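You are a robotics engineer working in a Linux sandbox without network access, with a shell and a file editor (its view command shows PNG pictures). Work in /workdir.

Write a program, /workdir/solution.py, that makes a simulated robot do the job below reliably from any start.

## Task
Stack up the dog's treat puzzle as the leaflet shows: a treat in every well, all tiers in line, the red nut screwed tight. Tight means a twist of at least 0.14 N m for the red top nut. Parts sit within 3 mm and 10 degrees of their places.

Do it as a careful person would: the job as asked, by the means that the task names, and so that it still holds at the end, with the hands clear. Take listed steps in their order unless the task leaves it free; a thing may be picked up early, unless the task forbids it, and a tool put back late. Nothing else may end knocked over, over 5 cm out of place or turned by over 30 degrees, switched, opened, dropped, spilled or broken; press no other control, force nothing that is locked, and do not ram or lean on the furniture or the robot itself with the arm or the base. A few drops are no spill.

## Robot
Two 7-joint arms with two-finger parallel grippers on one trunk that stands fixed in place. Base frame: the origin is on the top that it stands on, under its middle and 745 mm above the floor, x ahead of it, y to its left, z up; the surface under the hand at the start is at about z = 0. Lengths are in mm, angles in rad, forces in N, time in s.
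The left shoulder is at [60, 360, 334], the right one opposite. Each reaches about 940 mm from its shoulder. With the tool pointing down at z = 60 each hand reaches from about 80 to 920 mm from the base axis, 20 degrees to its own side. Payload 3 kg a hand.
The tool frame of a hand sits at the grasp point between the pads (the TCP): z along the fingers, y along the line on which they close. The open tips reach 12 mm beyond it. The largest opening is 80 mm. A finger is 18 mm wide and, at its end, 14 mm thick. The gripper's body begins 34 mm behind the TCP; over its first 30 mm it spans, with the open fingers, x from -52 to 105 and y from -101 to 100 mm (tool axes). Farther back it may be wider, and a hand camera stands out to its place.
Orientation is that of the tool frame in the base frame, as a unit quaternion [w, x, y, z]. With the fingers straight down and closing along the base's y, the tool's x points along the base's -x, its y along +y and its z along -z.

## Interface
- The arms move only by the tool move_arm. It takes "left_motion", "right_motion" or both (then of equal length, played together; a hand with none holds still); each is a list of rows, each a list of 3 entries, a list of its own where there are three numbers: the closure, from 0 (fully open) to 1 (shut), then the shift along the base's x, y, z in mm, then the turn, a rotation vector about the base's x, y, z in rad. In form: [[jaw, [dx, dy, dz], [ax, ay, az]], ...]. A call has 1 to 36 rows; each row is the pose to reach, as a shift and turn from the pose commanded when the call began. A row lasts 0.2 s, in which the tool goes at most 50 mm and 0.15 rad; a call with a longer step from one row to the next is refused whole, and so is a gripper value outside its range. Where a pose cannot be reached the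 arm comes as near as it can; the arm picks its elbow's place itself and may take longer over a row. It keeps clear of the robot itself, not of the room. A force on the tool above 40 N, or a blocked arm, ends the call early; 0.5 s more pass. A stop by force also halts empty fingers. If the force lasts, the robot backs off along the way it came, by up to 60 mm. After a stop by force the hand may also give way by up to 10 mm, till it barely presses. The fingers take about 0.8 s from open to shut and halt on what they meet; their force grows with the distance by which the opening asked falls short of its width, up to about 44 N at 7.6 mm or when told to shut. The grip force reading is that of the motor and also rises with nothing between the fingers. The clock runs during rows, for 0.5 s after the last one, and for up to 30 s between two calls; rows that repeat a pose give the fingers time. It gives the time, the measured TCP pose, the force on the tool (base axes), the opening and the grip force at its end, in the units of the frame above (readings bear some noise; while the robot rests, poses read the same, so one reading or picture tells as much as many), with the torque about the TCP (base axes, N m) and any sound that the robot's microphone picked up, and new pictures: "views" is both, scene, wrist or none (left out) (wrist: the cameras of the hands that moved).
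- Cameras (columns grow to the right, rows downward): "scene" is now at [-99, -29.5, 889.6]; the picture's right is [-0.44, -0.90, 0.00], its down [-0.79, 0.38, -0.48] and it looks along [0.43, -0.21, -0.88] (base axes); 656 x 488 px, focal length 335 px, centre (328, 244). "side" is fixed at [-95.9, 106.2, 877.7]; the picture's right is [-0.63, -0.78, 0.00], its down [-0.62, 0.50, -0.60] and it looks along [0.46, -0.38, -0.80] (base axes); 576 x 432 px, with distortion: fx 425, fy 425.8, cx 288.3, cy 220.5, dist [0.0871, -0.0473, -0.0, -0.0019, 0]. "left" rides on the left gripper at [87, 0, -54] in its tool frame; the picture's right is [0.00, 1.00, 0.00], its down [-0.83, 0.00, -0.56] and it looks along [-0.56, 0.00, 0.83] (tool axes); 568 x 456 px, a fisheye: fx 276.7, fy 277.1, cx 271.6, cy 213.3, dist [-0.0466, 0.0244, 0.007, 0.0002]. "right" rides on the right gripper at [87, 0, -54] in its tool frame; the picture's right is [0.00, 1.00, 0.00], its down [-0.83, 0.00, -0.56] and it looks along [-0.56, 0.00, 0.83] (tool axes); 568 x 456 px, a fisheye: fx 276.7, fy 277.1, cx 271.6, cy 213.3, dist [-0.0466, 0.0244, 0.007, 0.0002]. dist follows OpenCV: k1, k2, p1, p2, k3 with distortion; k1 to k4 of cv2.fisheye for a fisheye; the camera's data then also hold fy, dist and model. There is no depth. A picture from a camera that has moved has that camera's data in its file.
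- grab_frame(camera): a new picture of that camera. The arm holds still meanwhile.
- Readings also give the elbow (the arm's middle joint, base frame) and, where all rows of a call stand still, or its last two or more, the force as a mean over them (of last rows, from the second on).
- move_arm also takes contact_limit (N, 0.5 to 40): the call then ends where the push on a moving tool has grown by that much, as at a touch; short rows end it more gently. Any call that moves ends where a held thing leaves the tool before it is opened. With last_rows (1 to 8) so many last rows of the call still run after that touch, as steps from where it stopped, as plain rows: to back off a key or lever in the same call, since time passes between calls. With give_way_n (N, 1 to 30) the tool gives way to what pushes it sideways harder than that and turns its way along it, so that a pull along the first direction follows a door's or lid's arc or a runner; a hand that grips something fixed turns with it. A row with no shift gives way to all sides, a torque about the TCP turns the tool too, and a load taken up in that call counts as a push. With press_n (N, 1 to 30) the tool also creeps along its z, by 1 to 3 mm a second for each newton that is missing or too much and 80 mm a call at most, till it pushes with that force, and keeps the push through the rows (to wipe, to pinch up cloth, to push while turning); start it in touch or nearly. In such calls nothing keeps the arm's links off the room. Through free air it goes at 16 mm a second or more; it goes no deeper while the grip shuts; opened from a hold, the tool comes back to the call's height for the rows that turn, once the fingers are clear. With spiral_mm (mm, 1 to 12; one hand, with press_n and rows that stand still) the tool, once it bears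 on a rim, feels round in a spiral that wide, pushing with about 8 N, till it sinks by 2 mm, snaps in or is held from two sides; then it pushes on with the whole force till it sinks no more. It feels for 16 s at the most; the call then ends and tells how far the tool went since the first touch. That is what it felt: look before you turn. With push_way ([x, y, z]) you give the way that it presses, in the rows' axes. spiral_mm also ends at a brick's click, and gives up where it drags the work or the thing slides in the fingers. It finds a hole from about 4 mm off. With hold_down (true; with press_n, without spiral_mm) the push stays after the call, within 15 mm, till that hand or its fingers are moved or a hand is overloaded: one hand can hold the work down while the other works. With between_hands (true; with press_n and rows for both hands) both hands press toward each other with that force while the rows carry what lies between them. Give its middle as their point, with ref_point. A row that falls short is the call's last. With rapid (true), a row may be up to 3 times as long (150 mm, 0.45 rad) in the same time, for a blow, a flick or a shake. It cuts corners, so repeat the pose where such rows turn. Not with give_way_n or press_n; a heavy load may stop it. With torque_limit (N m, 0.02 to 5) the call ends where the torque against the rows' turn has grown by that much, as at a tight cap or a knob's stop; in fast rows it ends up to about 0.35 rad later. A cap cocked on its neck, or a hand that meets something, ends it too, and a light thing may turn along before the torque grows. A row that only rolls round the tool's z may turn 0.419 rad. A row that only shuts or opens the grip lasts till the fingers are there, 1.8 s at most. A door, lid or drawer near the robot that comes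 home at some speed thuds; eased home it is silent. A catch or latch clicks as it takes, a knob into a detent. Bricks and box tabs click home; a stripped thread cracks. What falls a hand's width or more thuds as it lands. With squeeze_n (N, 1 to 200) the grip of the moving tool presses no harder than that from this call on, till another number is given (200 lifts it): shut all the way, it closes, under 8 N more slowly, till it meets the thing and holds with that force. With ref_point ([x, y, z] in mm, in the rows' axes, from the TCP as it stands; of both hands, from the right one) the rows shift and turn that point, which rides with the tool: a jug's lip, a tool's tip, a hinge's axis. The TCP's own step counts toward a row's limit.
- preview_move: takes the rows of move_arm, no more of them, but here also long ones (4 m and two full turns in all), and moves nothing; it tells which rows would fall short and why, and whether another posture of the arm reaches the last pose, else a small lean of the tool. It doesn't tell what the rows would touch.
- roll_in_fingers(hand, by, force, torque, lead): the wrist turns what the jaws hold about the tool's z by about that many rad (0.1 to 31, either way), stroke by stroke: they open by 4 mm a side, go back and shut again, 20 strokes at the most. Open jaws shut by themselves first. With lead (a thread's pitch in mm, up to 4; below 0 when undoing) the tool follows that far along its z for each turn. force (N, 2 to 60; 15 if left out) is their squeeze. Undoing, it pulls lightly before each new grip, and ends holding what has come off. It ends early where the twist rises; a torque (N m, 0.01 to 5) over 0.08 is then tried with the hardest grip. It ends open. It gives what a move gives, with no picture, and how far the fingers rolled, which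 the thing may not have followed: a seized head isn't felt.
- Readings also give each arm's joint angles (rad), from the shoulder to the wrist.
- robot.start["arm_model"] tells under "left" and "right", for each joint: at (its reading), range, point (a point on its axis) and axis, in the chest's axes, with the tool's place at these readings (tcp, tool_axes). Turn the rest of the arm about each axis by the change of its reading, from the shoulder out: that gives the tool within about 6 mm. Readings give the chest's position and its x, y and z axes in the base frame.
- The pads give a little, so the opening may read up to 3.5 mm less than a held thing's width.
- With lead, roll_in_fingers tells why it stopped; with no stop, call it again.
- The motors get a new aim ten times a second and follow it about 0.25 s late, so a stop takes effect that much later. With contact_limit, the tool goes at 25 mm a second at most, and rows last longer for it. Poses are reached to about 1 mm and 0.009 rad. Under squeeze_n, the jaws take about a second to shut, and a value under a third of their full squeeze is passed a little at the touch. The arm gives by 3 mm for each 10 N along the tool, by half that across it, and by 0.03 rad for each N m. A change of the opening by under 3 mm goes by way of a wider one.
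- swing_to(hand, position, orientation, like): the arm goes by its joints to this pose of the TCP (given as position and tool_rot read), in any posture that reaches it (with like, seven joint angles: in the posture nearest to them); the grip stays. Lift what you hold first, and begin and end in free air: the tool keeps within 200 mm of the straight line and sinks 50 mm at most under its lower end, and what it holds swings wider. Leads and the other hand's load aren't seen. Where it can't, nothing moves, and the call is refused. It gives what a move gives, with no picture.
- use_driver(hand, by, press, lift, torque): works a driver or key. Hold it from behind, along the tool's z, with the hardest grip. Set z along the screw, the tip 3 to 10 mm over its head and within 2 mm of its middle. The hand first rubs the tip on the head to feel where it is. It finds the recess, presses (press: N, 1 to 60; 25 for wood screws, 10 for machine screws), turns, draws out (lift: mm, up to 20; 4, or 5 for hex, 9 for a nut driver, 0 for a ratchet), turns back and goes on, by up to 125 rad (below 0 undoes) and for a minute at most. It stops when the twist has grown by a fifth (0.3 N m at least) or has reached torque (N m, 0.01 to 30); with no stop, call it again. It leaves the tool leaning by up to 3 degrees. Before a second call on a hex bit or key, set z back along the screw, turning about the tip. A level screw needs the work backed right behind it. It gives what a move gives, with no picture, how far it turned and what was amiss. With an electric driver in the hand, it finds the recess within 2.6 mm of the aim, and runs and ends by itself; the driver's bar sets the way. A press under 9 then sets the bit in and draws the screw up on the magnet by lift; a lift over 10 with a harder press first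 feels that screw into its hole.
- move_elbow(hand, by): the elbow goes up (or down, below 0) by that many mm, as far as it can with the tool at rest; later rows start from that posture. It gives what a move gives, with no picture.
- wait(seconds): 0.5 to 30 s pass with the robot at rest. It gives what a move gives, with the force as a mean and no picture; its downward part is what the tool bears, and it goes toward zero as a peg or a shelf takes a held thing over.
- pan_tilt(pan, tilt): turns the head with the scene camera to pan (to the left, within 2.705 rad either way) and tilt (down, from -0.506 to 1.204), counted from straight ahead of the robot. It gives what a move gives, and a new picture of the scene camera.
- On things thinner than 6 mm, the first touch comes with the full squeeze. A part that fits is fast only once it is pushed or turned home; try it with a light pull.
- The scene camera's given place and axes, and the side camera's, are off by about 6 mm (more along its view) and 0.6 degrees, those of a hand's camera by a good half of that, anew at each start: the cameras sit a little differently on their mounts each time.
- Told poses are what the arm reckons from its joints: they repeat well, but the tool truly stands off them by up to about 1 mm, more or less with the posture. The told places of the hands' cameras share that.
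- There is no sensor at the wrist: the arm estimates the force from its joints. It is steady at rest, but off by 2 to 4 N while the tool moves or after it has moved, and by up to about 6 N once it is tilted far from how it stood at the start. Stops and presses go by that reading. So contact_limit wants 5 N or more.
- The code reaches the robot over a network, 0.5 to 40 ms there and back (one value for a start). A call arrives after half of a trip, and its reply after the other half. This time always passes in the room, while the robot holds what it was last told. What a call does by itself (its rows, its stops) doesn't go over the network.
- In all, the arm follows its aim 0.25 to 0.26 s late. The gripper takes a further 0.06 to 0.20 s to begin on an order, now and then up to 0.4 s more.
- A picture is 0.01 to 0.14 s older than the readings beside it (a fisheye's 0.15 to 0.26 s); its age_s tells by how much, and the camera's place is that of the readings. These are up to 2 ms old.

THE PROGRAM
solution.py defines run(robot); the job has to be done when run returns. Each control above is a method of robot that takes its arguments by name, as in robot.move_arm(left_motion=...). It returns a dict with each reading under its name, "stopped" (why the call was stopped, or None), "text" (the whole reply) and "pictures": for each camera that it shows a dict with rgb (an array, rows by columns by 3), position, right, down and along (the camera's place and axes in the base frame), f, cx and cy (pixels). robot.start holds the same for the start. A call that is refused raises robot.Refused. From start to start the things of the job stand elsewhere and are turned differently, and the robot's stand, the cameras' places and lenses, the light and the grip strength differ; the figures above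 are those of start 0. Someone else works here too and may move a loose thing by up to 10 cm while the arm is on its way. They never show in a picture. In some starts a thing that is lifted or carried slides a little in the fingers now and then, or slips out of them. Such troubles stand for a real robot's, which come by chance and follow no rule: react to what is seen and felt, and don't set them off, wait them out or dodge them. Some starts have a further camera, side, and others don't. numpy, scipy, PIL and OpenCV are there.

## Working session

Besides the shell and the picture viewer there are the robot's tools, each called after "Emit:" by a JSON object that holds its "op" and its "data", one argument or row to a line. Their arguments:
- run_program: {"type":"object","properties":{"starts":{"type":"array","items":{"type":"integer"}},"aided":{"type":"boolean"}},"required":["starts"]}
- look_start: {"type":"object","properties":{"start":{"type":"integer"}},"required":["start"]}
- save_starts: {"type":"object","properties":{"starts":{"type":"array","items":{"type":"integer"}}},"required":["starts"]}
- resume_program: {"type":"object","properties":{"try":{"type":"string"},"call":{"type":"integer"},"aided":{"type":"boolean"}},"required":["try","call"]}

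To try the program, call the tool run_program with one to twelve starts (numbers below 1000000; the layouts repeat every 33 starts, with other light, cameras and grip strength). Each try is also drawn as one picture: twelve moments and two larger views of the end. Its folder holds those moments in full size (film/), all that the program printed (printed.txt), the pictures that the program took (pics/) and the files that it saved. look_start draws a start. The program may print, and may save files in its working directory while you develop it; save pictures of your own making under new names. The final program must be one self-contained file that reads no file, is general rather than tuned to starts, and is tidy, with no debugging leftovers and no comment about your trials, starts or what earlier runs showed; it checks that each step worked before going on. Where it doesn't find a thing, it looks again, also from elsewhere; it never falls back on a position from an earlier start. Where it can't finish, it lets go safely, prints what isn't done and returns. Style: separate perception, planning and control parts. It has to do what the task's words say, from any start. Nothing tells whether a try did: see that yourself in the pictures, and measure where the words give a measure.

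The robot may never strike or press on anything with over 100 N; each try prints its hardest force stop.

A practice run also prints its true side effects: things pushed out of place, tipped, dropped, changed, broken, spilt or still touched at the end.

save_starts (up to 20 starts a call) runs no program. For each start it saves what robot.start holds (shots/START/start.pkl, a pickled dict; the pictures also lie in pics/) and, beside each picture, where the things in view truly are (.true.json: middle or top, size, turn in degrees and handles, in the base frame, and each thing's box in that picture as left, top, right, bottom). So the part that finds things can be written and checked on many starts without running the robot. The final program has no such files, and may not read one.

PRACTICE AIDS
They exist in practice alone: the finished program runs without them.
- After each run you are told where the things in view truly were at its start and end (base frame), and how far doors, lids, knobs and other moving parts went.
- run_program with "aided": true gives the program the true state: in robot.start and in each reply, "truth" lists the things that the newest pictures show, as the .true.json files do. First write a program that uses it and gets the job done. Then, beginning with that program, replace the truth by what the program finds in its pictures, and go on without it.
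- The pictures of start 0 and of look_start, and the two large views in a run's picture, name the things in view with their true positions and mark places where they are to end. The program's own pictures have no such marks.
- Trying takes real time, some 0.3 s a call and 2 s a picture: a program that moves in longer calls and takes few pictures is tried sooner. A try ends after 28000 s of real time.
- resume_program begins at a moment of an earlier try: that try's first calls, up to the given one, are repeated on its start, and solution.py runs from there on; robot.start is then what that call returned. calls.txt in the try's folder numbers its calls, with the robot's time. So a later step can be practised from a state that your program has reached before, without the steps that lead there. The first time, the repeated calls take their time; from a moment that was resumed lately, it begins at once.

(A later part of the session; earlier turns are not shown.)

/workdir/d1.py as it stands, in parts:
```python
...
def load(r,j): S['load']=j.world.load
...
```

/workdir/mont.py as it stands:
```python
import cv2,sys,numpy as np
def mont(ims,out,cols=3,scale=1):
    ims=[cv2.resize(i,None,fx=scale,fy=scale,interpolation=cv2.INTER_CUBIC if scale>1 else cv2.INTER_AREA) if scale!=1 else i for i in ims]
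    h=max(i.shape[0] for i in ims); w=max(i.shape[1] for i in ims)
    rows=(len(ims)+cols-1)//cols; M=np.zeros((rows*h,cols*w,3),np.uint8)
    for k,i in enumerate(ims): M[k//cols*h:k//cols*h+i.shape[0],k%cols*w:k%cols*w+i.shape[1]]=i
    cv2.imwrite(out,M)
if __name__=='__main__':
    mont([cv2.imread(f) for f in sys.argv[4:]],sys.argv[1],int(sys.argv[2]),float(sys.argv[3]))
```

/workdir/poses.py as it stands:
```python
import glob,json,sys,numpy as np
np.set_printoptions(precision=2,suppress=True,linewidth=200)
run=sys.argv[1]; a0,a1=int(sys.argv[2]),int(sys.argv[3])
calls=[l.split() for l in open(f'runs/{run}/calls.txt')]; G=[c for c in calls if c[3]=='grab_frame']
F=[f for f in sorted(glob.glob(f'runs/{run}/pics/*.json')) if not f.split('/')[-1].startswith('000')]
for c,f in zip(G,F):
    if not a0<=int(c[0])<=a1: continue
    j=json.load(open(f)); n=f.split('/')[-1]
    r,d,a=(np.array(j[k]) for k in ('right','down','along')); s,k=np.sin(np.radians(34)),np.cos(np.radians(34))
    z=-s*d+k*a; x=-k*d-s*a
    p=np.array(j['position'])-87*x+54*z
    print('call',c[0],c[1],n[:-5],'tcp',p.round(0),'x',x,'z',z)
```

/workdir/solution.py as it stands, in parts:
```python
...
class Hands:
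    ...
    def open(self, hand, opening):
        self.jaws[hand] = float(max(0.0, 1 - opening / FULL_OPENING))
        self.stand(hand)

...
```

Emit:
{"op": "run_program", "data": {
  "starts": [197,167,169,171,172,144,146,148,150,152,155,157]
}}

```text
start 197: the program ran to its end; ended at 926 s after 486 calls; force stops 0; side effects: none; picture: runs/055_start197/film.png
truly, at the start (base frame, mm): teal puzzle tier middle [661.0, -385.0, 21.0], turned 122.0 degrees; orange puzzle tier middle [212.0, -339.0, 16.0], turned -136.0 degrees; purple puzzle tier middle [203.0, -80.0, 21.0], turned 29.0 degrees; yellow puzzle cover middle [552.0, -304.0, 17.0], turned -135.0 degrees; round dog treat middle [456.0, -153.0, 18.0], turned 112.0 degrees; round dog treat middle [466.0, -548.0, 8.0], turned 149.0 degrees; round dog treat middle [478.0, -194.0, 18.0], turned -52.0 degrees; round dog treat middle [540.0, -533.0, 13.0], turned -90.0 degrees; round dog treat middle [141.0, -224.0, 8.0], turned -28.0 degrees; round dog treat middle [621.0, -491.0, 8.0], turned 165.0 degrees; round dog treat middle [359.0, -16.0, 18.0], turned -151.0 degrees; round dog treat middle [403.0, -472.0, 12.0], turned -39.0 degrees; red top nut middle [424.0, -67.0, 21.0], turned 103.0 degrees; puzzle leaflet middle [629.0, -64.0, 133.0], turned -45.0 degrees; white toy board middle [400.0, -223.0, 5.0], turned -45.0 degrees; puzzle base middle [357.0, -265.0, 74.0], turned -45.0 degrees
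truly, at the end (base frame, mm): teal puzzle tier middle [357.0, -266.0, 55.0], turned 135.0 degrees; orange puzzle tier middle [357.0, -266.0, 77.0], turned -45.0 degrees; purple puzzle tier middle [357.0, -266.0, 99.0], turned 135.0 degrees; yellow puzzle cover middle [357.0, -266.0, 117.0], turned 135.0 degrees; round dog treat middle [321.0, -228.0, 56.0], turned -69.0 degrees; round dog treat middle [320.0, -227.0, 77.0], turned -151.0 degrees; round dog treat middle [395.0, -303.0, 56.0], turned -143.0 degrees; round dog treat middle [394.0, -304.0, 99.0], turned -86.0 degrees; round dog treat middle [394.0, -303.0, 34.0], turned 55.0 degrees; round dog treat middle [320.0, -227.0, 34.0], turned 29.0 degrees; round dog treat middle [320.0, -228.0, 99.0], turned 9.0 degrees; red top nut middle [357.0, -265.0, 136.0], turned -144.0 degrees
Trying again: the red nut is not between the fingers
The puzzle is stacked and its nut is tight.

start 167: the program ran to its end; ended at 1016 s after 572 calls; force stops 0; side effects: none; picture: runs/055_start167/film.png
truly, at the start (base frame, mm): teal puzzle tier middle [615.0, -368.0, 21.0], turned -135.0 degrees; orange puzzle tier middle [318.0, -71.0, 21.0], turned -135.0 degrees; purple puzzle tier middle [255.0, -7.0, 21.0], turned -135.0 degrees; yellow puzzle cover middle [653.0, -453.0, 12.0], turned -142.0 degrees; round dog treat middle [91.0, -192.0, 8.0], turned 25.0 degrees; round dog treat middle [421.0, -528.0, 8.0], turned -167.0 degrees; round dog treat middle [172.0, 42.0, 8.0], turned 40.0 degrees; round dog treat middle [374.0, -459.0, 8.0], turned 139.0 degrees; round dog treat middle [271.0, -351.0, 8.0], turned -44.0 degrees; round dog treat middle [421.0, -133.0, 18.0], turned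 -146.0 degrees; round dog treat middle [216.0, 57.0, 12.0], turned -129.0 degrees; round dog treat middle [554.0, -293.0, 18.0], turned 115.0 degrees; red top nut middle [200.0, -274.0, 11.0], turned -112.0 degrees; puzzle leaflet middle [629.0, -64.0, 133.0], turned -45.0 degrees; puzzle base middle [357.0, -265.0, 74.0], turned -45.0 degrees; white toy board middle [400.0, -223.0, 5.0], turned -45.0 degrees
truly, at the end (base frame, mm): teal puzzle tier middle [357.0, -265.0, 55.0], turned 135.0 degrees; orange puzzle tier middle [357.0, -265.0, 77.0], turned -45.0 degrees; purple puzzle tier middle [357.0, -265.0, 99.0], turned -45.0 degrees; yellow puzzle cover middle [357.0, -266.0, 117.0], turned -44.0 degrees; round dog treat middle [320.0, -227.0, 78.0], turned -20.0 degrees; round dog treat middle [394.0, -302.0, 99.0], turned 165.0 degrees; round dog treat middle [320.0, -228.0, 34.0], turned -21.0 degrees; round dog treat middle [395.0, -302.0, 77.0], turned 140.0 degrees; round dog treat middle [394.0, -302.0, 34.0], turned -179.0 degrees; round dog treat middle [396.0, -303.0, 56.0], turned 34.0 degrees; round dog treat middle [319.0, -228.0, 99.0], turned -157.0 degrees; round dog treat middle [320.0, -229.0, 56.0], turned 1.0 degrees; red top nut middle [357.0, -265.0, 136.0], turned 144.0 degrees
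Trying again: the teal tier is not between the fingers
Trying again: the treat is not between the fingers
Trying again: the right arm finds no way to its goal
Trying again: the right arm finds no way to its goal
Trying again: the treat is not between the fingers
Trying again: the treat is not between the fingers
The puzzle is stacked and its nut is tight.

start 169: the program ran to its end; ended at 759 s after 409 calls; force stops 0; side effects: none; picture: runs/055_start169/film.png
truly, at the start (base frame, mm): teal puzzle tier middle [654.0, -460.0, 16.0], turned 27.0 degrees; orange puzzle tier middle [325.0, 11.0, 21.0], turned -37.0 degrees; purple puzzle tier middle [204.0, -55.0, 21.0], turned -141.0 degrees; yellow puzzle cover middle [552.0, -304.0, 17.0], turned -135.0 degrees; round dog treat middle [263.0, -354.0, 8.0], turned 90.0 degrees; round dog treat middle [166.0, -274.0, 8.0], turned 178.0 degrees; round dog treat middle [206.0, 80.0, 8.0], turned -4.0 degrees; round dog treat middle [378.0, -462.0, 8.0], turned -117.0 degrees; round dog treat middle [419.0, -186.0, 18.0], turned 114.0 degrees; round dog treat middle [537.0, -510.0, 18.0], turned -16.0 degrees; round dog treat middle [71.0, -170.0, 8.0], turned -38.0 degrees; round dog treat middle [500.0, -182.0, 18.0], turned -111.0 degrees; red top nut middle [386.0, -109.0, 21.0], turned 0.0 degrees; puzzle leaflet middle [629.0, -64.0, 133.0], turned -45.0 degrees; white toy board middle [400.0, -223.0, 5.0], turned -45.0 degrees; puzzle base middle [357.0, -265.0, 74.0], turned -45.0 degrees
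truly, at the end (base frame, mm): teal puzzle tier middle [357.0, -265.0, 55.0], turned 135.0 degrees; orange puzzle tier middle [357.0, -266.0, 77.0], turned -45.0 degrees; purple puzzle tier middle [357.0, -266.0, 99.0], turned -45.0 degrees; yellow puzzle cover middle [357.0, -265.0, 117.0], turned 135.0 degrees; round dog treat middle [320.0, -227.0, 34.0], turned -105.0 degrees; round dog treat middle [320.0, -228.0, 99.0], turned -62.0 degrees; round dog treat middle [394.0, -302.0, 56.0], turned -4.0 degrees; round dog treat middle [394.0, -303.0, 99.0], turned -100.0 degrees; round dog treat middle [394.0, -303.0, 34.0], turned -66.0 degrees; round dog treat middle [319.0, -228.0, 78.0], turned 74.0 degrees; round dog treat middle [393.0, -302.0, 77.0], turned -144.0 degrees; round dog treat middle [319.0, -228.0, 56.0], turned 70.0 degrees; red top nut middle [357.0, -265.0, 136.0], turned 135.0 degrees
The puzzle is stacked and its nut is tight.

start 171: the program ran to its end; ended at 897 s after 478 calls; force stops 0; side effects: none; picture: runs/055_start171/film.png
truly, at the start (base frame, mm): teal puzzle tier middle [453.0, -544.0, 11.0], turned 140.0 degrees; orange puzzle tier middle [318.0, -71.0, 21.0], turned -135.0 degrees; purple puzzle tier middle [251.0, 35.0, 21.0], turned 25.0 degrees; yellow puzzle cover middle [552.0, -304.0, 17.0], turned -135.0 degrees; round dog treat middle [190.0, -175.0, 18.0], turned -45.0 degrees; round dog treat middle [364.0, -425.0, 8.0], turned 112.0 degrees; round dog treat middle [397.0, -143.0, 18.0], turned -149.0 degrees; round dog treat middle [578.0, -495.0, 13.0], turned 125.0 degrees; round dog treat middle [243.0, -170.0, 18.0], turned -74.0 degrees; round dog treat middle [547.0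, -530.0, 12.0], turned 138.0 degrees; round dog treat middle [125.0, -36.0, 8.0], turned 41.0 degrees; round dog treat middle [485.0, -404.0, 18.0], turned -24.0 degrees; red top nut middle [438.0, -209.0, 21.0], turned -102.0 degrees; puzzle leaflet middle [629.0, -64.0, 133.0], turned -45.0 degrees; puzzle base middle [357.0, -265.0, 74.0], turned -45.0 degrees; white toy board middle [400.0, -223.0, 5.0], turned -45.0 degrees
truly, at the end (base frame, mm): teal puzzle tier middle [357.0, -265.0, 55.0], turned -45.0 degrees; orange puzzle tier middle [357.0, -266.0, 77.0], turned -45.0 degrees; purple puzzle tier middle [357.0, -266.0, 99.0], turned 135.0 degrees; yellow puzzle cover middle [356.0, -265.0, 117.0], turned -45.0 degrees; round dog treat middle [320.0, -228.0, 56.0], turned 134.0 degrees; round dog treat middle [320.0, -228.0, 78.0], turned -38.0 degrees; round dog treat middle [320.0, -227.0, 34.0], turned -8.0 degrees; round dog treat middle [320.0, -228.0, 99.0], turned 171.0 degrees; round dog treat middle [394.0, -303.0, 34.0], turned 92.0 degrees; round dog treat middle [394.0, -303.0, 99.0], turned 137.0 degrees; round dog treat middle [394.0, -304.0, 77.0], turned 40.0 degrees; round dog treat middle [395.0, -303.0, 56.0], turned 65.0 degrees; red top nut middle [357.0, -265.0, 136.0], turned -162.0 degrees
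The puzzle is stacked and its nut is tight.

start 172: the program ran to its end; ended at 847 s after 455 calls; force stops 0; side effects: none; picture: runs/055_start172/film.png
truly, at the start (base frame, mm): teal puzzle tier middle [670.0, -362.0, 21.0], turned 152.0 degrees; orange puzzle tier middle [318.0, -71.0, 21.0], turned -135.0 degrees; purple puzzle tier middle [172.0, -4.0, 19.0], turned 48.0 degrees; yellow puzzle cover middle [552.0, -304.0, 17.0], turned -135.0 degrees; round dog treat middle [294.0, 64.0, 18.0], turned -138.0 degrees; round dog treat middle [364.0, -141.0, 18.0], turned -67.0 degrees; round dog treat middle [382.0, -85.0, 18.0], turned -53.0 degrees; round dog treat middle [581.0, -385.0, 18.0], turned 38.0 degrees; round dog treat middle [215.0, -345.0, 8.0], turned 159.0 degrees; round dog treat middle [298.0, -327.0, 18.0], turned -133.0 degrees; round dog treat middle [129.0, -151.0, 18.0], turned -125.0 degrees; round dog treat middle [435.0, -518.0, 8.0], turned 101.0 degrees; red top nut middle [480.0, -190.0, 21.0], turned -68.0 degrees; puzzle leaflet middle [647.0, -79.0, 133.0], turned -43.0 degrees; puzzle base middle [357.0, -265.0, 74.0], turned -45.0 degrees; white toy board middle [400.0, -223.0, 5.0], turned -45.0 degrees
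truly, at the end (base frame, mm): teal puzzle tier middle [357.0, -265.0, 55.0], turned 135.0 degrees; orange puzzle tier middle [357.0, -265.0, 77.0], turned -45.0 degrees; purple puzzle tier middle [357.0, -265.0, 99.0], turned 136.0 degrees; yellow puzzle cover middle [358.0, -265.0, 117.0], turned 135.0 degrees; round dog treat middle [320.0, -228.0, 56.0], turned 177.0 degrees; round dog treat middle [393.0, -303.0, 34.0], turned 103.0 degrees; round dog treat middle [395.0, -303.0, 56.0], turned -8.0 degrees; round dog treat middle [395.0, -303.0, 77.0], turned 53.0 degrees; round dog treat middle [319.0, -228.0, 99.0], turned 159.0 degrees; round dog treat middle [321.0, -228.0, 34.0], turned 23.0 degrees; round dog treat middle [395.0, -303.0, 99.0], turned 27.0 degrees; red top nut middle [357.0, -265.0, 136.0], turned 11.0 degrees
Trying again: the treat is not between the fingers
The puzzle is stacked and its nut is tight.

start 144: the program ran to its end; ended at 821 s after 443 calls; force stops 0; side effects: none; picture: runs/055_start144/film.png
truly, at the start (base frame, mm): teal puzzle tier middle [648.0, -407.0, 21.0], turned -19.0 degrees; orange puzzle tier middle [349.0, -116.0, 21.0], turned 135.0 degrees; purple puzzle tier middle [255.0, -7.0, 21.0], turned -135.0 degrees; yellow puzzle cover middle [552.0, -304.0, 17.0], turned -135.0 degrees; round dog treat middle [438.0, -207.0, 18.0], turned -77.0 degrees; round dog treat middle [405.0, -506.0, 8.0], turned -132.0 degrees; round dog treat middle [190.0, -100.0, 18.0], turned 166.0 degrees; round dog treat middle [448.0, -554.0, 8.0], turned -11.0 degrees; round dog treat middle [156.0, -6.0, 12.0], turned -138.0 degrees; round dog treat middle [235.0, -294.0, 8.0], turned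 1.0 degrees; round dog treat middle [268.0, -329.0, 8.0], turned -85.0 degrees; round dog treat middle [496.0, -239.0, 18.0], turned 160.0 degrees; red top nut middle [453.0, -124.0, 21.0], turned 110.0 degrees; puzzle leaflet middle [629.0, -64.0, 133.0], turned -45.0 degrees; puzzle base middle [357.0, -265.0, 74.0], turned -45.0 degrees; white toy board middle [400.0, -223.0, 5.0], turned -45.0 degrees
truly, at the end (base frame, mm): teal puzzle tier middle [357.0, -266.0, 55.0], turned -46.0 degrees; orange puzzle tier middle [357.0, -266.0, 77.0], turned 135.0 degrees; purple puzzle tier middle [357.0, -266.0, 99.0], turned -45.0 degrees; yellow puzzle cover middle [357.0, -266.0, 117.0], turned 135.0 degrees; round dog treat middle [394.0, -304.0, 34.0], turned -167.0 degrees; round dog treat middle [395.0, -302.0, 99.0], turned -177.0 degrees; round dog treat middle [320.0, -229.0, 56.0], turned -134.0 degrees; round dog treat middle [319.0, -229.0, 77.0], turned 94.0 degrees; round dog treat middle [320.0, -228.0, 99.0], turned 27.0 degrees; round dog treat middle [394.0, -302.0, 56.0], turned -150.0 degrees; round dog treat middle [395.0, -304.0, 78.0], turned 7.0 degrees; round dog treat middle [320.0, -227.0, 34.0], turned 68.0 degrees; red top nut middle [357.0, -265.0, 136.0], turned -116.0 degrees
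Trying again: the treat needs another grip
The puzzle is stacked and its nut is tight.

start 146: the program ran to its end; ended at 808 s after 456 calls; force stops 0; side effects: none; picture: runs/055_start146/film.png
truly, at the start (base frame, mm): teal puzzle tier middle [436.0, -502.0, 19.0], turned -145.0 degrees; orange puzzle tier middle [326.0, -29.0, 21.0], turned 1.0 degrees; purple puzzle tier middle [185.0, 15.0, 18.0], turned 49.0 degrees; yellow puzzle cover middle [661.0, -439.0, 13.0], turned 35.0 degrees; round dog treat middle [208.0, -270.0, 12.0], turned -47.0 degrees; round dog treat middle [549.0, -342.0, 18.0], turned -23.0 degrees; round dog treat middle [110.0, -78.0, 18.0], turned -55.0 degrees; round dog treat middle [539.0, -191.0, 18.0], turned 154.0 degrees; round dog treat middle [407.0, -168.0, 18.0], turned -153.0 degrees; round dog treat middle [514.0, -245.0, 18.0], turned 138.0 degrees; round dog treat middle [157.0, -228.0, 8.0], turned -41.0 degrees; round dog treat middle [426.0, -124.0, 18.0], turned -131.0 degrees; red top nut middle [626.0, -344.0, 21.0], turned -120.0 degrees; puzzle leaflet middle [629.0, -64.0, 133.0], turned -45.0 degrees; puzzle base middle [357.0, -265.0, 74.0], turned -45.0 degrees; white toy board middle [400.0, -223.0, 5.0], turned -45.0 degrees
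truly, at the end (base frame, mm): teal puzzle tier middle [357.0, -266.0, 55.0], turned 134.0 degrees; orange puzzle tier middle [357.0, -266.0, 77.0], turned 135.0 degrees; purple puzzle tier middle [357.0, -266.0, 99.0], turned -45.0 degrees; yellow puzzle cover middle [357.0, -266.0, 117.0], turned -45.0 degrees; round dog treat middle [321.0, -227.0, 56.0], turned 39.0 degrees; round dog treat middle [394.0, -303.0, 56.0], turned -38.0 degrees; round dog treat middle [320.0, -228.0, 34.0], turned 35.0 degrees; round dog treat middle [320.0, -228.0, 99.0], turned -41.0 degrees; round dog treat middle [394.0, -303.0, 34.0], turned 0.0 degrees; round dog treat middle [394.0, -302.0, 78.0], turned -97.0 degrees; round dog treat middle [394.0, -303.0, 99.0], turned -148.0 degrees; round dog treat middle [319.0, -228.0, 77.0], turned 52.0 degrees; red top nut middle [357.0, -265.0, 136.0], turned -44.0 degrees
Trying again: the treat is not between the fingers
The puzzle is stacked and its nut is tight.

start 148: the program ran to its end; ended at 789 s after 438 calls; force stops 0; side effects: none; picture: runs/055_start148/film.png
truly, at the start (base frame, mm): teal puzzle tier middle [635.0, -355.0, 21.0], turned 48.0 degrees; orange puzzle tier middle [318.0, -71.0, 21.0], turned -135.0 degrees; purple puzzle tier middle [212.0, 3.0, 21.0], turned -69.0 degrees; yellow puzzle cover middle [552.0, -304.0, 17.0], turned -135.0 degrees; round dog treat middle [411.0, -435.0, 18.0], turned -43.0 degrees; round dog treat middle [485.0, -543.0, 12.0], turned 17.0 degrees; round dog treat middle [222.0, -321.0, 8.0], turned -82.0 degrees; round dog treat middle [404.0, -187.0, 18.0], turned 126.0 degrees; round dog treat middle [468.0, -99.0, 18.0], turned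 10.0 degrees; round dog treat middle [325.0, -388.0, 12.0], turned 134.0 degrees; round dog treat middle [117.0, -209.0, 8.0], turned -78.0 degrees; round dog treat middle [502.0, -206.0, 18.0], turned -113.0 degrees; red top nut middle [673.0, -418.0, 11.0], turned 65.0 degrees; puzzle leaflet middle [629.0, -64.0, 133.0], turned -45.0 degrees; puzzle base middle [357.0, -265.0, 74.0], turned -45.0 degrees; white toy board middle [400.0, -223.0, 5.0], turned -45.0 degrees
truly, at the end (base frame, mm): teal puzzle tier middle [356.0, -266.0, 55.0], turned 135.0 degrees; orange puzzle tier middle [357.0, -266.0, 77.0], turned -45.0 degrees; purple puzzle tier middle [357.0, -266.0, 99.0], turned -46.0 degrees; yellow puzzle cover middle [357.0, -266.0, 117.0], turned -45.0 degrees; round dog treat middle [393.0, -303.0, 78.0], turned 0.0 degrees; round dog treat middle [319.0, -228.0, 99.0], turned 151.0 degrees; round dog treat middle [394.0, -304.0, 99.0], turned -8.0 degrees; round dog treat middle [395.0, -303.0, 34.0], turned -83.0 degrees; round dog treat middle [319.0, -227.0, 56.0], turned 158.0 degrees; round dog treat middle [393.0, -303.0, 56.0], turned 117.0 degrees; round dog treat middle [320.0, -227.0, 77.0], turned -154.0 degrees; round dog treat middle [320.0, -227.0, 34.0], turned 67.0 degrees; red top nut middle [357.0, -265.0, 136.0], turned 110.0 degrees
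The puzzle is stacked and its nut is tight.

start 150: the program ran to its end; ended at 569 s after 420 calls; force stops 0; side effects: none; picture: runs/055_start150/film.png
truly, at the start (base frame, mm): teal puzzle tier middle [618.0, -479.0, 17.0], turned -159.0 degrees; orange puzzle tier middle [281.0, -45.0, 21.0], turned -141.0 degrees; purple puzzle tier middle [81.0, -206.0, 11.0], turned -54.0 degrees; yellow puzzle cover middle [552.0, -304.0, 17.0], turned -135.0 degrees; round dog treat middle [177.0, -28.0, 18.0], turned -36.0 degrees; round dog treat middle [260.0, -387.0, 8.0], turned -157.0 degrees; round dog treat middle [403.0, -171.0, 18.0], turned 123.0 degrees; round dog treat middle [397.0, -466.0, 12.0], turned 138.0 degrees; round dog treat middle [173.0, -107.0, 18.0], turned 95.0 degrees; round dog treat middle [306.0, -409.0, 8.0], turned 62.0 degrees; round dog treat middle [484.0, -235.0, 18.0], turned 136.0 degrees; round dog treat middle [439.0, -500.0, 8.0], turned 26.0 degrees; red top nut middle [189.0, -274.0, 11.0], turned -150.0 degrees; puzzle leaflet middle [629.0, -64.0, 133.0], turned -45.0 degrees; puzzle base middle [357.0, -265.0, 74.0], turned -45.0 degrees; white toy board middle [400.0, -223.0, 5.0], turned -45.0 degrees
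truly, at the end (base frame, mm): teal puzzle tier middle [357.0, -266.0, 55.0], turned -83.0 degrees; orange puzzle tier middle [357.0, -266.0, 77.0], turned -105.0 degrees; purple puzzle tier middle [362.0, -89.0, 21.0], turned -30.0 degrees; yellow puzzle cover middle [552.0, -304.0, 17.0], turned -135.0 degrees; round dog treat middle [347.0, -217.0, 56.0], turned 29.0 degrees; round dog treat middle [373.0, -212.0, 78.0], turned -178.0 degrees; round dog treat middle [392.0, -305.0, 34.0], turned -75.0 degrees; round dog treat middle [397.0, -466.0, 12.0], turned 138.0 degrees; round dog treat middle [368.0, -316.0, 56.0], turned -114.0 degrees; round dog treat middle [345.0, -322.0, 78.0], turned -129.0 degrees; round dog treat middle [316.0, -231.0, 34.0], turned -46.0 degrees; round dog treat middle [439.0, -500.0, 8.0], turned 26.0 degrees; red top nut middle [189.0, -274.0, 11.0], turned -150.0 degrees
Trying again: the purple tier could not be brought over the post
Trying again: the left arm finds no way to its goal
Trying again: the stack is not to be seen
Trying again: the purple tier needs another grip
Trying again: the stack is not to be seen
Trying again: the stack is not to be seen
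Trying again: the purple tier needs another grip
Trying again: the stack is not to be seen
Trying again: the stack is not to be seen
Trying again: the purple tier needs another grip
Trying again: the stack is not to be seen
Trying again: the stack is not to be seen
Trying again: the purple tier needs another grip
Trying again: the stack is not to be seen
Trying again: the stack is not to be seen
Trying again: the purple tier needs another grip
Trying again: the stack is not to be seen
Trying again: the stack is not to be seen
Giving up: no try succeeded
Not done: the purple tier is not in its place; the treat is not in its place; the treat is not in its place; the yellow cover is not in its place; the red nut is not in its place

start 152: the program ran to its end; ended at 798 s after 451 calls; force stops 0; side effects: none; picture: runs/055_start152/film.png
truly, at the start (base frame, mm): teal puzzle tier middle [615.0, -368.0, 21.0], turned -135.0 degrees; orange puzzle tier middle [318.0, -71.0, 21.0], turned -135.0 degrees; purple puzzle tier middle [255.0, -7.0, 21.0], turned -135.0 degrees; yellow puzzle cover middle [552.0, -304.0, 17.0], turned -135.0 degrees; round dog treat middle [148.0, -12.0, 8.0], turned 150.0 degrees; round dog treat middle [320.0, -353.0, 18.0], turned -142.0 degrees; round dog treat middle [486.0, -145.0, 18.0], turned -151.0 degrees; round dog treat middle [662.0, -425.0, 12.0], turned 52.0 degrees; round dog treat middle [433.0, -94.0, 18.0], turned -55.0 degrees; round dog treat middle [392.0, -157.0, 18.0], turned 46.0 degrees; round dog treat middle [228.0, 59.0, 12.0], turned -87.0 degrees; round dog treat middle [593.0, -493.0, 8.0], turned -5.0 degrees; red top nut middle [412.0, -483.0, 11.0], turned -59.0 degrees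; puzzle leaflet middle [629.0, -64.0, 133.0], turned -45.0 degrees; puzzle base middle [357.0, -265.0, 74.0], turned -45.0 degrees; white toy board middle [400.0, -223.0, 5.0], turned -45.0 degrees
truly, at the end (base frame, mm): teal puzzle tier middle [357.0, -264.0, 55.0], turned 135.0 degrees; orange puzzle tier middle [358.0, -265.0, 77.0], turned -45.0 degrees; purple puzzle tier middle [358.0, -265.0, 99.0], turned -45.0 degrees; yellow puzzle cover middle [357.0, -265.0, 117.0], turned 136.0 degrees; round dog treat middle [394.0, -302.0, 56.0], turned -164.0 degrees; round dog treat middle [395.0, -303.0, 34.0], turned -83.0 degrees; round dog treat middle [396.0, -301.0, 78.0], turned -19.0 degrees; round dog treat middle [320.0, -228.0, 99.0], turned -172.0 degrees; round dog treat middle [319.0, -227.0, 56.0], turned 108.0 degrees; round dog treat middle [320.0, -228.0, 34.0], turned -61.0 degrees; round dog treat middle [396.0, -302.0, 99.0], turned 68.0 degrees; round dog treat middle [320.0, -227.0, 77.0], turned 115.0 degrees; red top nut middle [357.0, -265.0, 136.0], turned 173.0 degrees
The puzzle is stacked and its nut is tight.

start 155: the program ran to its end; ended at 736 s after 403 calls; force stops 0; side effects: none; picture: runs/055_start155/film.png
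truly, at the start (base frame, mm): teal puzzle tier middle [611.0, -358.0, 21.0], turned -112.0 degrees; orange puzzle tier middle [283.0, -35.0, 21.0], turned -135.0 degrees; purple puzzle tier middle [219.0, 28.0, 21.0], turned -135.0 degrees; yellow puzzle cover middle [516.0, -269.0, 17.0], turned -135.0 degrees; round dog treat middle [108.0, -224.0, 8.0], turned 169.0 degrees; round dog treat middle [393.0, -127.0, 18.0], turned -53.0 degrees; round dog treat middle [90.0, -93.0, 18.0], turned 22.0 degrees; round dog treat middle [512.0, -146.0, 18.0], turned -108.0 degrees; round dog treat middle [192.0, -264.0, 8.0], turned -129.0 degrees; round dog treat middle [418.0, -33.0, 18.0], turned 156.0 degrees; round dog treat middle [121.0, 45.0, 8.0], turned 6.0 degrees; round dog treat middle [483.0, -209.0, 18.0], turned -83.0 degrees; red top nut middle [289.0, -366.0, 11.0], turned 70.0 degrees; puzzle leaflet middle [594.0, -28.0, 133.0], turned -45.0 degrees; white toy board middle [364.0, -187.0, 5.0], turned -45.0 degrees; puzzle base middle [322.0, -230.0, 74.0], turned -45.0 degrees
truly, at the end (base frame, mm): teal puzzle tier middle [321.0, -230.0, 55.0], turned 134.0 degrees; orange puzzle tier middle [321.0, -230.0, 77.0], turned -47.0 degrees; purple puzzle tier middle [321.0, -230.0, 99.0], turned -45.0 degrees; yellow puzzle cover middle [321.0, -230.0, 117.0], turned -45.0 degrees; round dog treat middle [358.0, -267.0, 99.0], turned 49.0 degrees; round dog treat middle [284.0, -192.0, 34.0], turned 128.0 degrees; round dog treat middle [286.0, -191.0, 78.0], turned 66.0 degrees; round dog treat middle [359.0, -269.0, 77.0], turned -4.0 degrees; round dog treat middle [358.0, -267.0, 34.0], turned -66.0 degrees; round dog treat middle [283.0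, -193.0, 99.0], turned -53.0 degrees; round dog treat middle [285.0, -192.0, 56.0], turned -158.0 degrees; round dog treat middle [358.0, -269.0, 56.0], turned -54.0 degrees; red top nut middle [322.0, -230.0, 136.0], turned 103.0 degrees
Trying again: the purple tier is not between the fingers
The puzzle is stacked and its nut is tight.

start 157: the program ran to its end; ended at 978 s after 540 calls; force stops 0; side effects: none; picture: runs/055_start157/film.png
truly, at the start (base frame, mm): teal puzzle tier middle [677.0, -389.0, 21.0], turned -86.0 degrees; orange puzzle tier middle [374.0, -66.0, 21.0], turned -24.0 degrees; purple puzzle tier middle [197.0, 18.0, 20.0], turned 52.0 degrees; yellow puzzle cover middle [552.0, -304.0, 17.0], turned -135.0 degrees; round dog treat middle [159.0, -275.0, 8.0], turned -15.0 degrees; round dog treat middle [360.0, -483.0, 8.0], turned -101.0 degrees; round dog treat middle [315.0, -426.0, 8.0], turned -72.0 degrees; round dog treat middle [577.0, -503.0, 12.0], turned 47.0 degrees; round dog treat middle [525.0, -169.0, 18.0], turned -102.0 degrees; round dog treat middle [545.0, -413.0, 18.0], turned -172.0 degrees; round dog treat middle [288.0, -101.0, 18.0], turned -113.0 degrees; round dog treat middle [413.0, -493.0, 8.0], turned 20.0 degrees; red top nut middle [509.0, -245.0, 21.0], turned 82.0 degrees; puzzle leaflet middle [629.0, -64.0, 133.0], turned -45.0 degrees; puzzle base middle [357.0, -265.0, 74.0], turned -45.0 degrees; white toy board middle [400.0, -223.0, 5.0], turned -45.0 degrees
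truly, at the end (base frame, mm): teal puzzle tier middle [358.0, -265.0, 55.0], turned -45.0 degrees; orange puzzle tier middle [357.0, -265.0, 77.0], turned -45.0 degrees; purple puzzle tier middle [358.0, -265.0, 99.0], turned -46.0 degrees; yellow puzzle cover middle [358.0, -265.0, 117.0], turned -45.0 degrees; round dog treat middle [394.0, -302.0, 78.0], turned -80.0 degrees; round dog treat middle [319.0, -227.0, 77.0], turned 2.0 degrees; round dog treat middle [395.0, -302.0, 99.0], turned 33.0 degrees; round dog treat middle [320.0, -228.0, 34.0], turned 140.0 degrees; round dog treat middle [394.0, -303.0, 56.0], turned -111.0 degrees; round dog treat middle [394.0, -302.0, 34.0], turned 51.0 degrees; round dog treat middle [321.0, -228.0, 56.0], turned 78.0 degrees; red top nut middle [358.0, -265.0, 136.0], turned -174.0 degrees
Trying again: the teal tier is not between the fingers
Trying again: the right arm finds no way to its goal
Trying again: the right arm finds no way to its goal
Trying again: the yellow cover is not between the fingers
The puzzle is stacked and its nut is tight.
```

```bash
cd /workdir; mkdir -p src_055 && cp src/* src_055/; python3 poses.py 055_start150 225 330 | head -40; grep -n "" runs/055_start150/calls.txt | sed -n 250,300p | cut -d: -f2 | tr '\n' ';'
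```

```text
call 227 322.9 260_left tcp [ 320. -229.  169.] x [ 0.24  0.93 -0.26] z [-0.07 -0.25 -0.96]
call 230 325.1 264_left tcp [ 320. -226.  120.] x [ 0.25  0.93 -0.26] z [-0.07 -0.26 -0.96]
call 236 330.0 270_left tcp [ 319. -228.  189.] x [ 0.25  0.93 -0.26] z [-0.07 -0.26 -0.96]
call 241 336.3 276_left tcp [  51. -172.  101.] x [-0.59  0.81 -0.  ] z [ 0. -0. -1.]
call 244 339.3 279_left tcp [  51. -171.   42.] x [-0.59  0.81 -0.01] z [ 0.   -0.01 -1.  ]
call 251 346.2 287_left tcp [  56. -176.  103.] x [-0.59  0.81 -0.  ] z [ 0. -0. -1.]
call 254 348.7 290_left tcp [  55. -176.   41.] x [-0.6   0.8  -0.01] z [ 0.01 -0.   -1.  ]
call 262 358.1 298_left tcp [ 389. -179.  177.] x [-0.71  0.71 -0.01] z [ 0.01 -0.   -1.  ]
call 267 366.8 304_left tcp [ 446. -254.  177.] x [ 0.53 -0.85 -0.  ] z [ 0.  0. -1.]
call 269 368.0 306_left tcp [ 446. -254.  177.] x [ 0.53 -0.85 -0.  ] z [ 0.  0. -1.]
call 274 377.2 311_left tcp [329. -70.  72.] x [-0.87  0.5  -0.01] z [ 0.01  0.   -1.  ]
call 282 388.3 320_left tcp [328. -69. 112.] x [ 0.87 -0.49 -0.  ] z [-0. -0. -1.]
call 285 390.5 323_left tcp [322. -65.  50.] x [ 0.87 -0.5  -0.  ] z [-0.  0. -1.]
call 291 397.7 329_left tcp [ 405. -189.  178.] x [ 0.54 -0.84 -0.  ] z [ 0.    0.01 -1.  ]
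call 294 403.8 333_left tcp [ 447. -257.  177.] x [-0.53  0.85 -0.01] z [ 0.01 -0.01 -1.  ]
call 296 405.0 335_left tcp [ 447. -257.  177.] x [-0.53  0.85 -0.01] z [ 0.01 -0.01 -1.  ]
call 300 412.0 339_left tcp [326. -71.  72.] x [ 0.86 -0.51  0.  ] z [ 0. -0. -1.]
call 308 419.9 347_left tcp [326. -72. 108.] x [ 0.85 -0.47  0.25] z [ 0.22 -0.12 -0.97]
call 311 422.2 350_left tcp [339. -79.  50.] x [ 0.84 -0.47  0.26] z [ 0.23 -0.13 -0.97]
call 318 433.0 358_left tcp [ 435. -237.  176.] x [-0.51  0.82  0.25] z [-0.14  0.21 -0.97]
call 323 441.2 363_left tcp [ 415. -208.  176.] x [ 0.51 -0.82  0.27] z [ 0.14 -0.22 -0.96]
call 325 442.4 365_left tcp [ 415. -208.  176.] x [ 0.51 -0.82  0.27] z [ 0.14 -0.22 -0.96]
call 329 446.8 369_left tcp [348. -79.  71.] x [ 0.84 -0.48  0.26] z [ 0.22 -0.13 -0.97]
250 346.2 s wait;251 346.2 s grab_frame;252 347.7 s move_arm;253 348.7 s wait;254 348.7 s grab_frame;255 350.3 s move_arm;256 352.1 s move_arm;257 353.4 s move_arm;258 354.4 s move_arm;259 356.2 s swing_to;260 357.1 s move_arm;261 358.1 s wait;262 358.1 s grab_frame;263 359.6 s move_arm;264 360.7 s move_arm;265 365.8 s swing_to;266 366.8 s wait;267 366.8 s grab_frame;268 368.0 s wait;269 368.0 s grab_frame;270 369.4 s move_arm;271 374.9 s swing_to;272 376.2 s move_arm;273 377.2 s wait;274 377.2 s grab_frame;275 378.2 s move_arm;276 379.4 s move_arm;277 380.3 s move_arm;278 381.2 s move_arm;279 386.4 s swing_to;280 387.3 s move_arm;281 388.3 s wait;282 388.3 s grab_frame;283 389.5 s move_arm;284 390.5 s wait;285 390.5 s grab_frame;286 392.1 s move_arm;287 393.7 s move_arm;288 395.0 s move_arm;289 396.7 s swing_to;290 397.7 s wait;291 397.7 s grab_frame;292 402.8 s swing_to;293 403.8 s wait;294 403.8 s grab_frame;295 405.0 s wait;296 405.0 s grab_frame;297 410.1 s swing_to;298 411.0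 s move_arm;299 412.0 s wait;300 412.0 s grab_frame;
```

View /workdir/runs/055_start150/film.png

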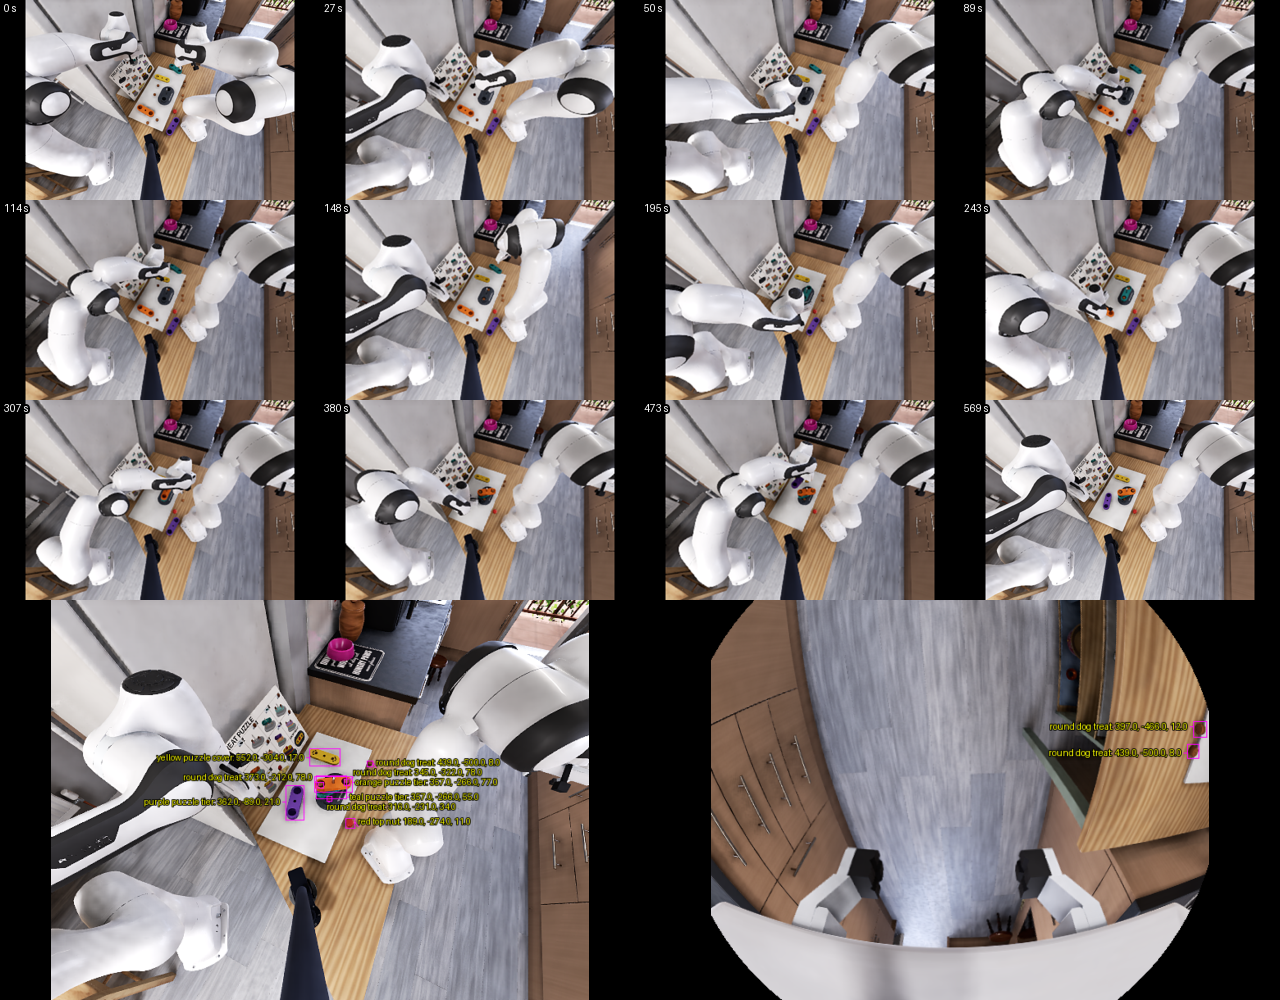

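```bash
cd /workdir/runs/055_start150/pics && python3 /workdir/mont.py /workdir/m150.png 3 0.9 270_left.png 287_left.png 290_left.png 298_left.png 304_left.png 311_left.png
```

```text
(no output)
```

View /workdir/m150.png

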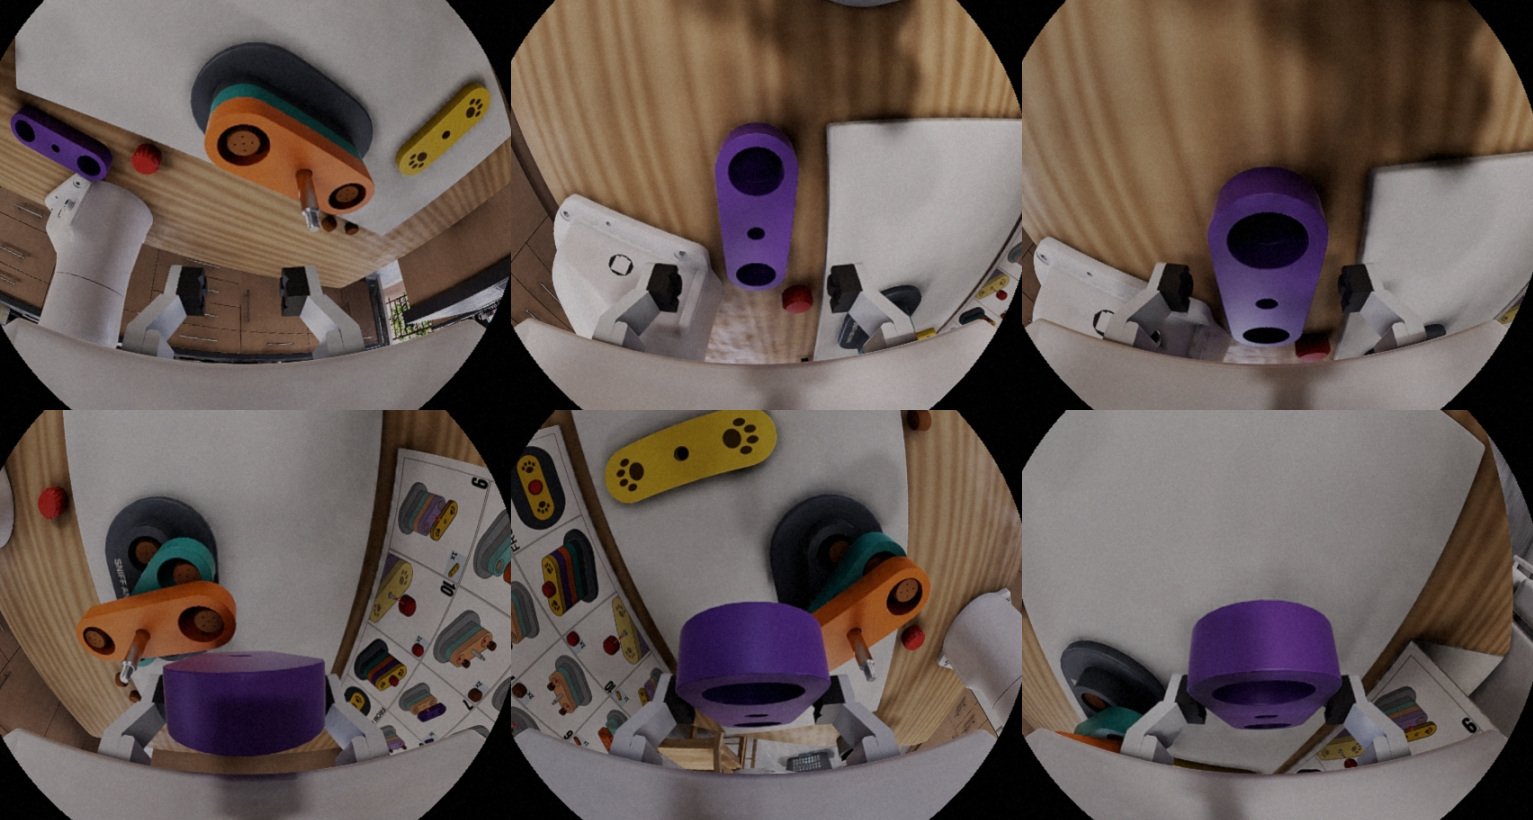

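```bash
cd /workdir && cat > y22.py <<'EOF'
import glob,json,subprocess,numpy as np
out=[]
for run,z in (('055_start197',78),('055_start172',78),('055_start157',100)):
    rows=[]
    for f in sorted(glob.glob(f'runs/{run}/pics/*.json')):
        j=json.load(open(f)); p=np.array(j['position']); 
        if 'scene' in f or 'side' in f: continue
        A=np.array([j['right'],j['down'],j['along']]).T
        tcp=p+A@(np.array([[0,1,0],[-0.83,0,-0.56],[-0.56,0,0.83]])@np.array([-87,0,54.]))
        d=min(np.hypot(*(tcp[:2]-w)) for w in ((394.5,-302.5),(319.5,-227.5)))
        if d<6 and abs(tcp[2]-(z+85+26))<7: rows.append((f[:-4]+'png',tcp.round()))
    print(run,rows); out.append(rows[-1][0])
subprocess.run(['python3','mont.py','m_omit.png','3','0.9',*out])
EOF
python3 y22.py; md5sum solution.py runs/055_start150/solution.py; grep -n -i "open(\|pickle\|truth\|import " solution.py | grep -v "hands.open\|def open"
```

```text
055_start197 [('runs/055_start197/pics/231_left.png', array([ 319., -227.,  184.])), ('runs/055_start197/pics/259_left.png', array([ 395., -303.,  187.])), ('runs/055_start197/pics/285_right.png', array([ 320., -225.,  190.]))]
055_start172 [('runs/055_start172/pics/257_right.png', array([ 393., -303.,  189.])), ('runs/055_start172/pics/314_left.png', array([ 319., -228.,  186.]))]
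055_start157 [('runs/055_start157/pics/433_left.png', array([ 395., -303.,  209.])), ('runs/055_start157/pics/480_left.png', array([ 320., -229.,  209.]))]
b4723b4e595c04d02ba250952b23315f  solution.py
b4723b4e595c04d02ba250952b23315f  runs/055_start150/solution.py
6:import copy
7:from collections import deque
8:from dataclasses import dataclass, field
9:from functools import cache
10:from itertools import islice, product
12:import cv2
13:import numpy as np
14:from scipy.ndimage import gaussian_filter1d, maximum_filter
15:from scipy.spatial.distance import cdist
16:from scipy.spatial.transform import Rotation
```

View /workdir/m_omit.png

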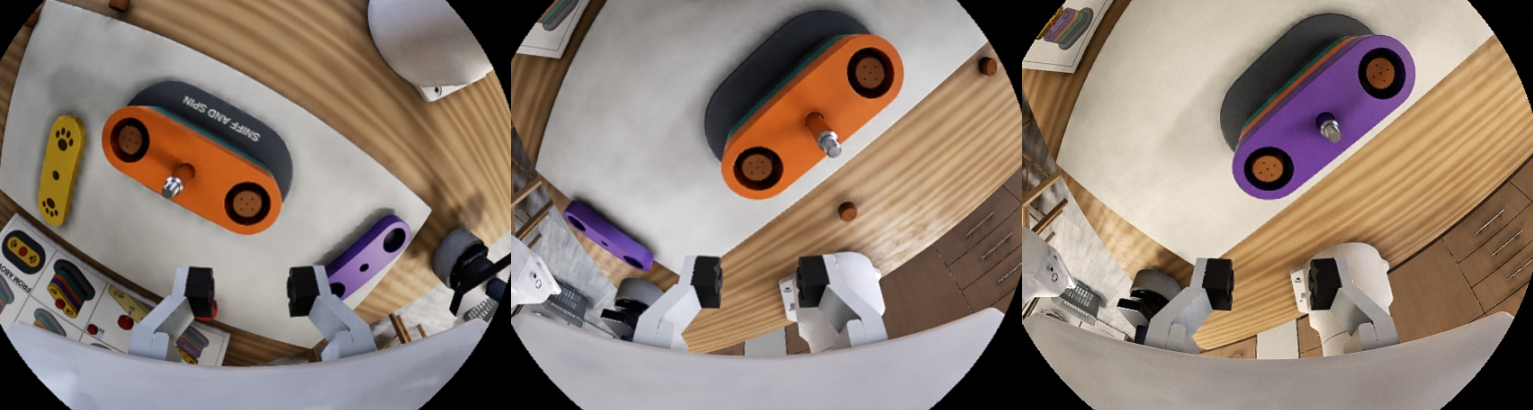

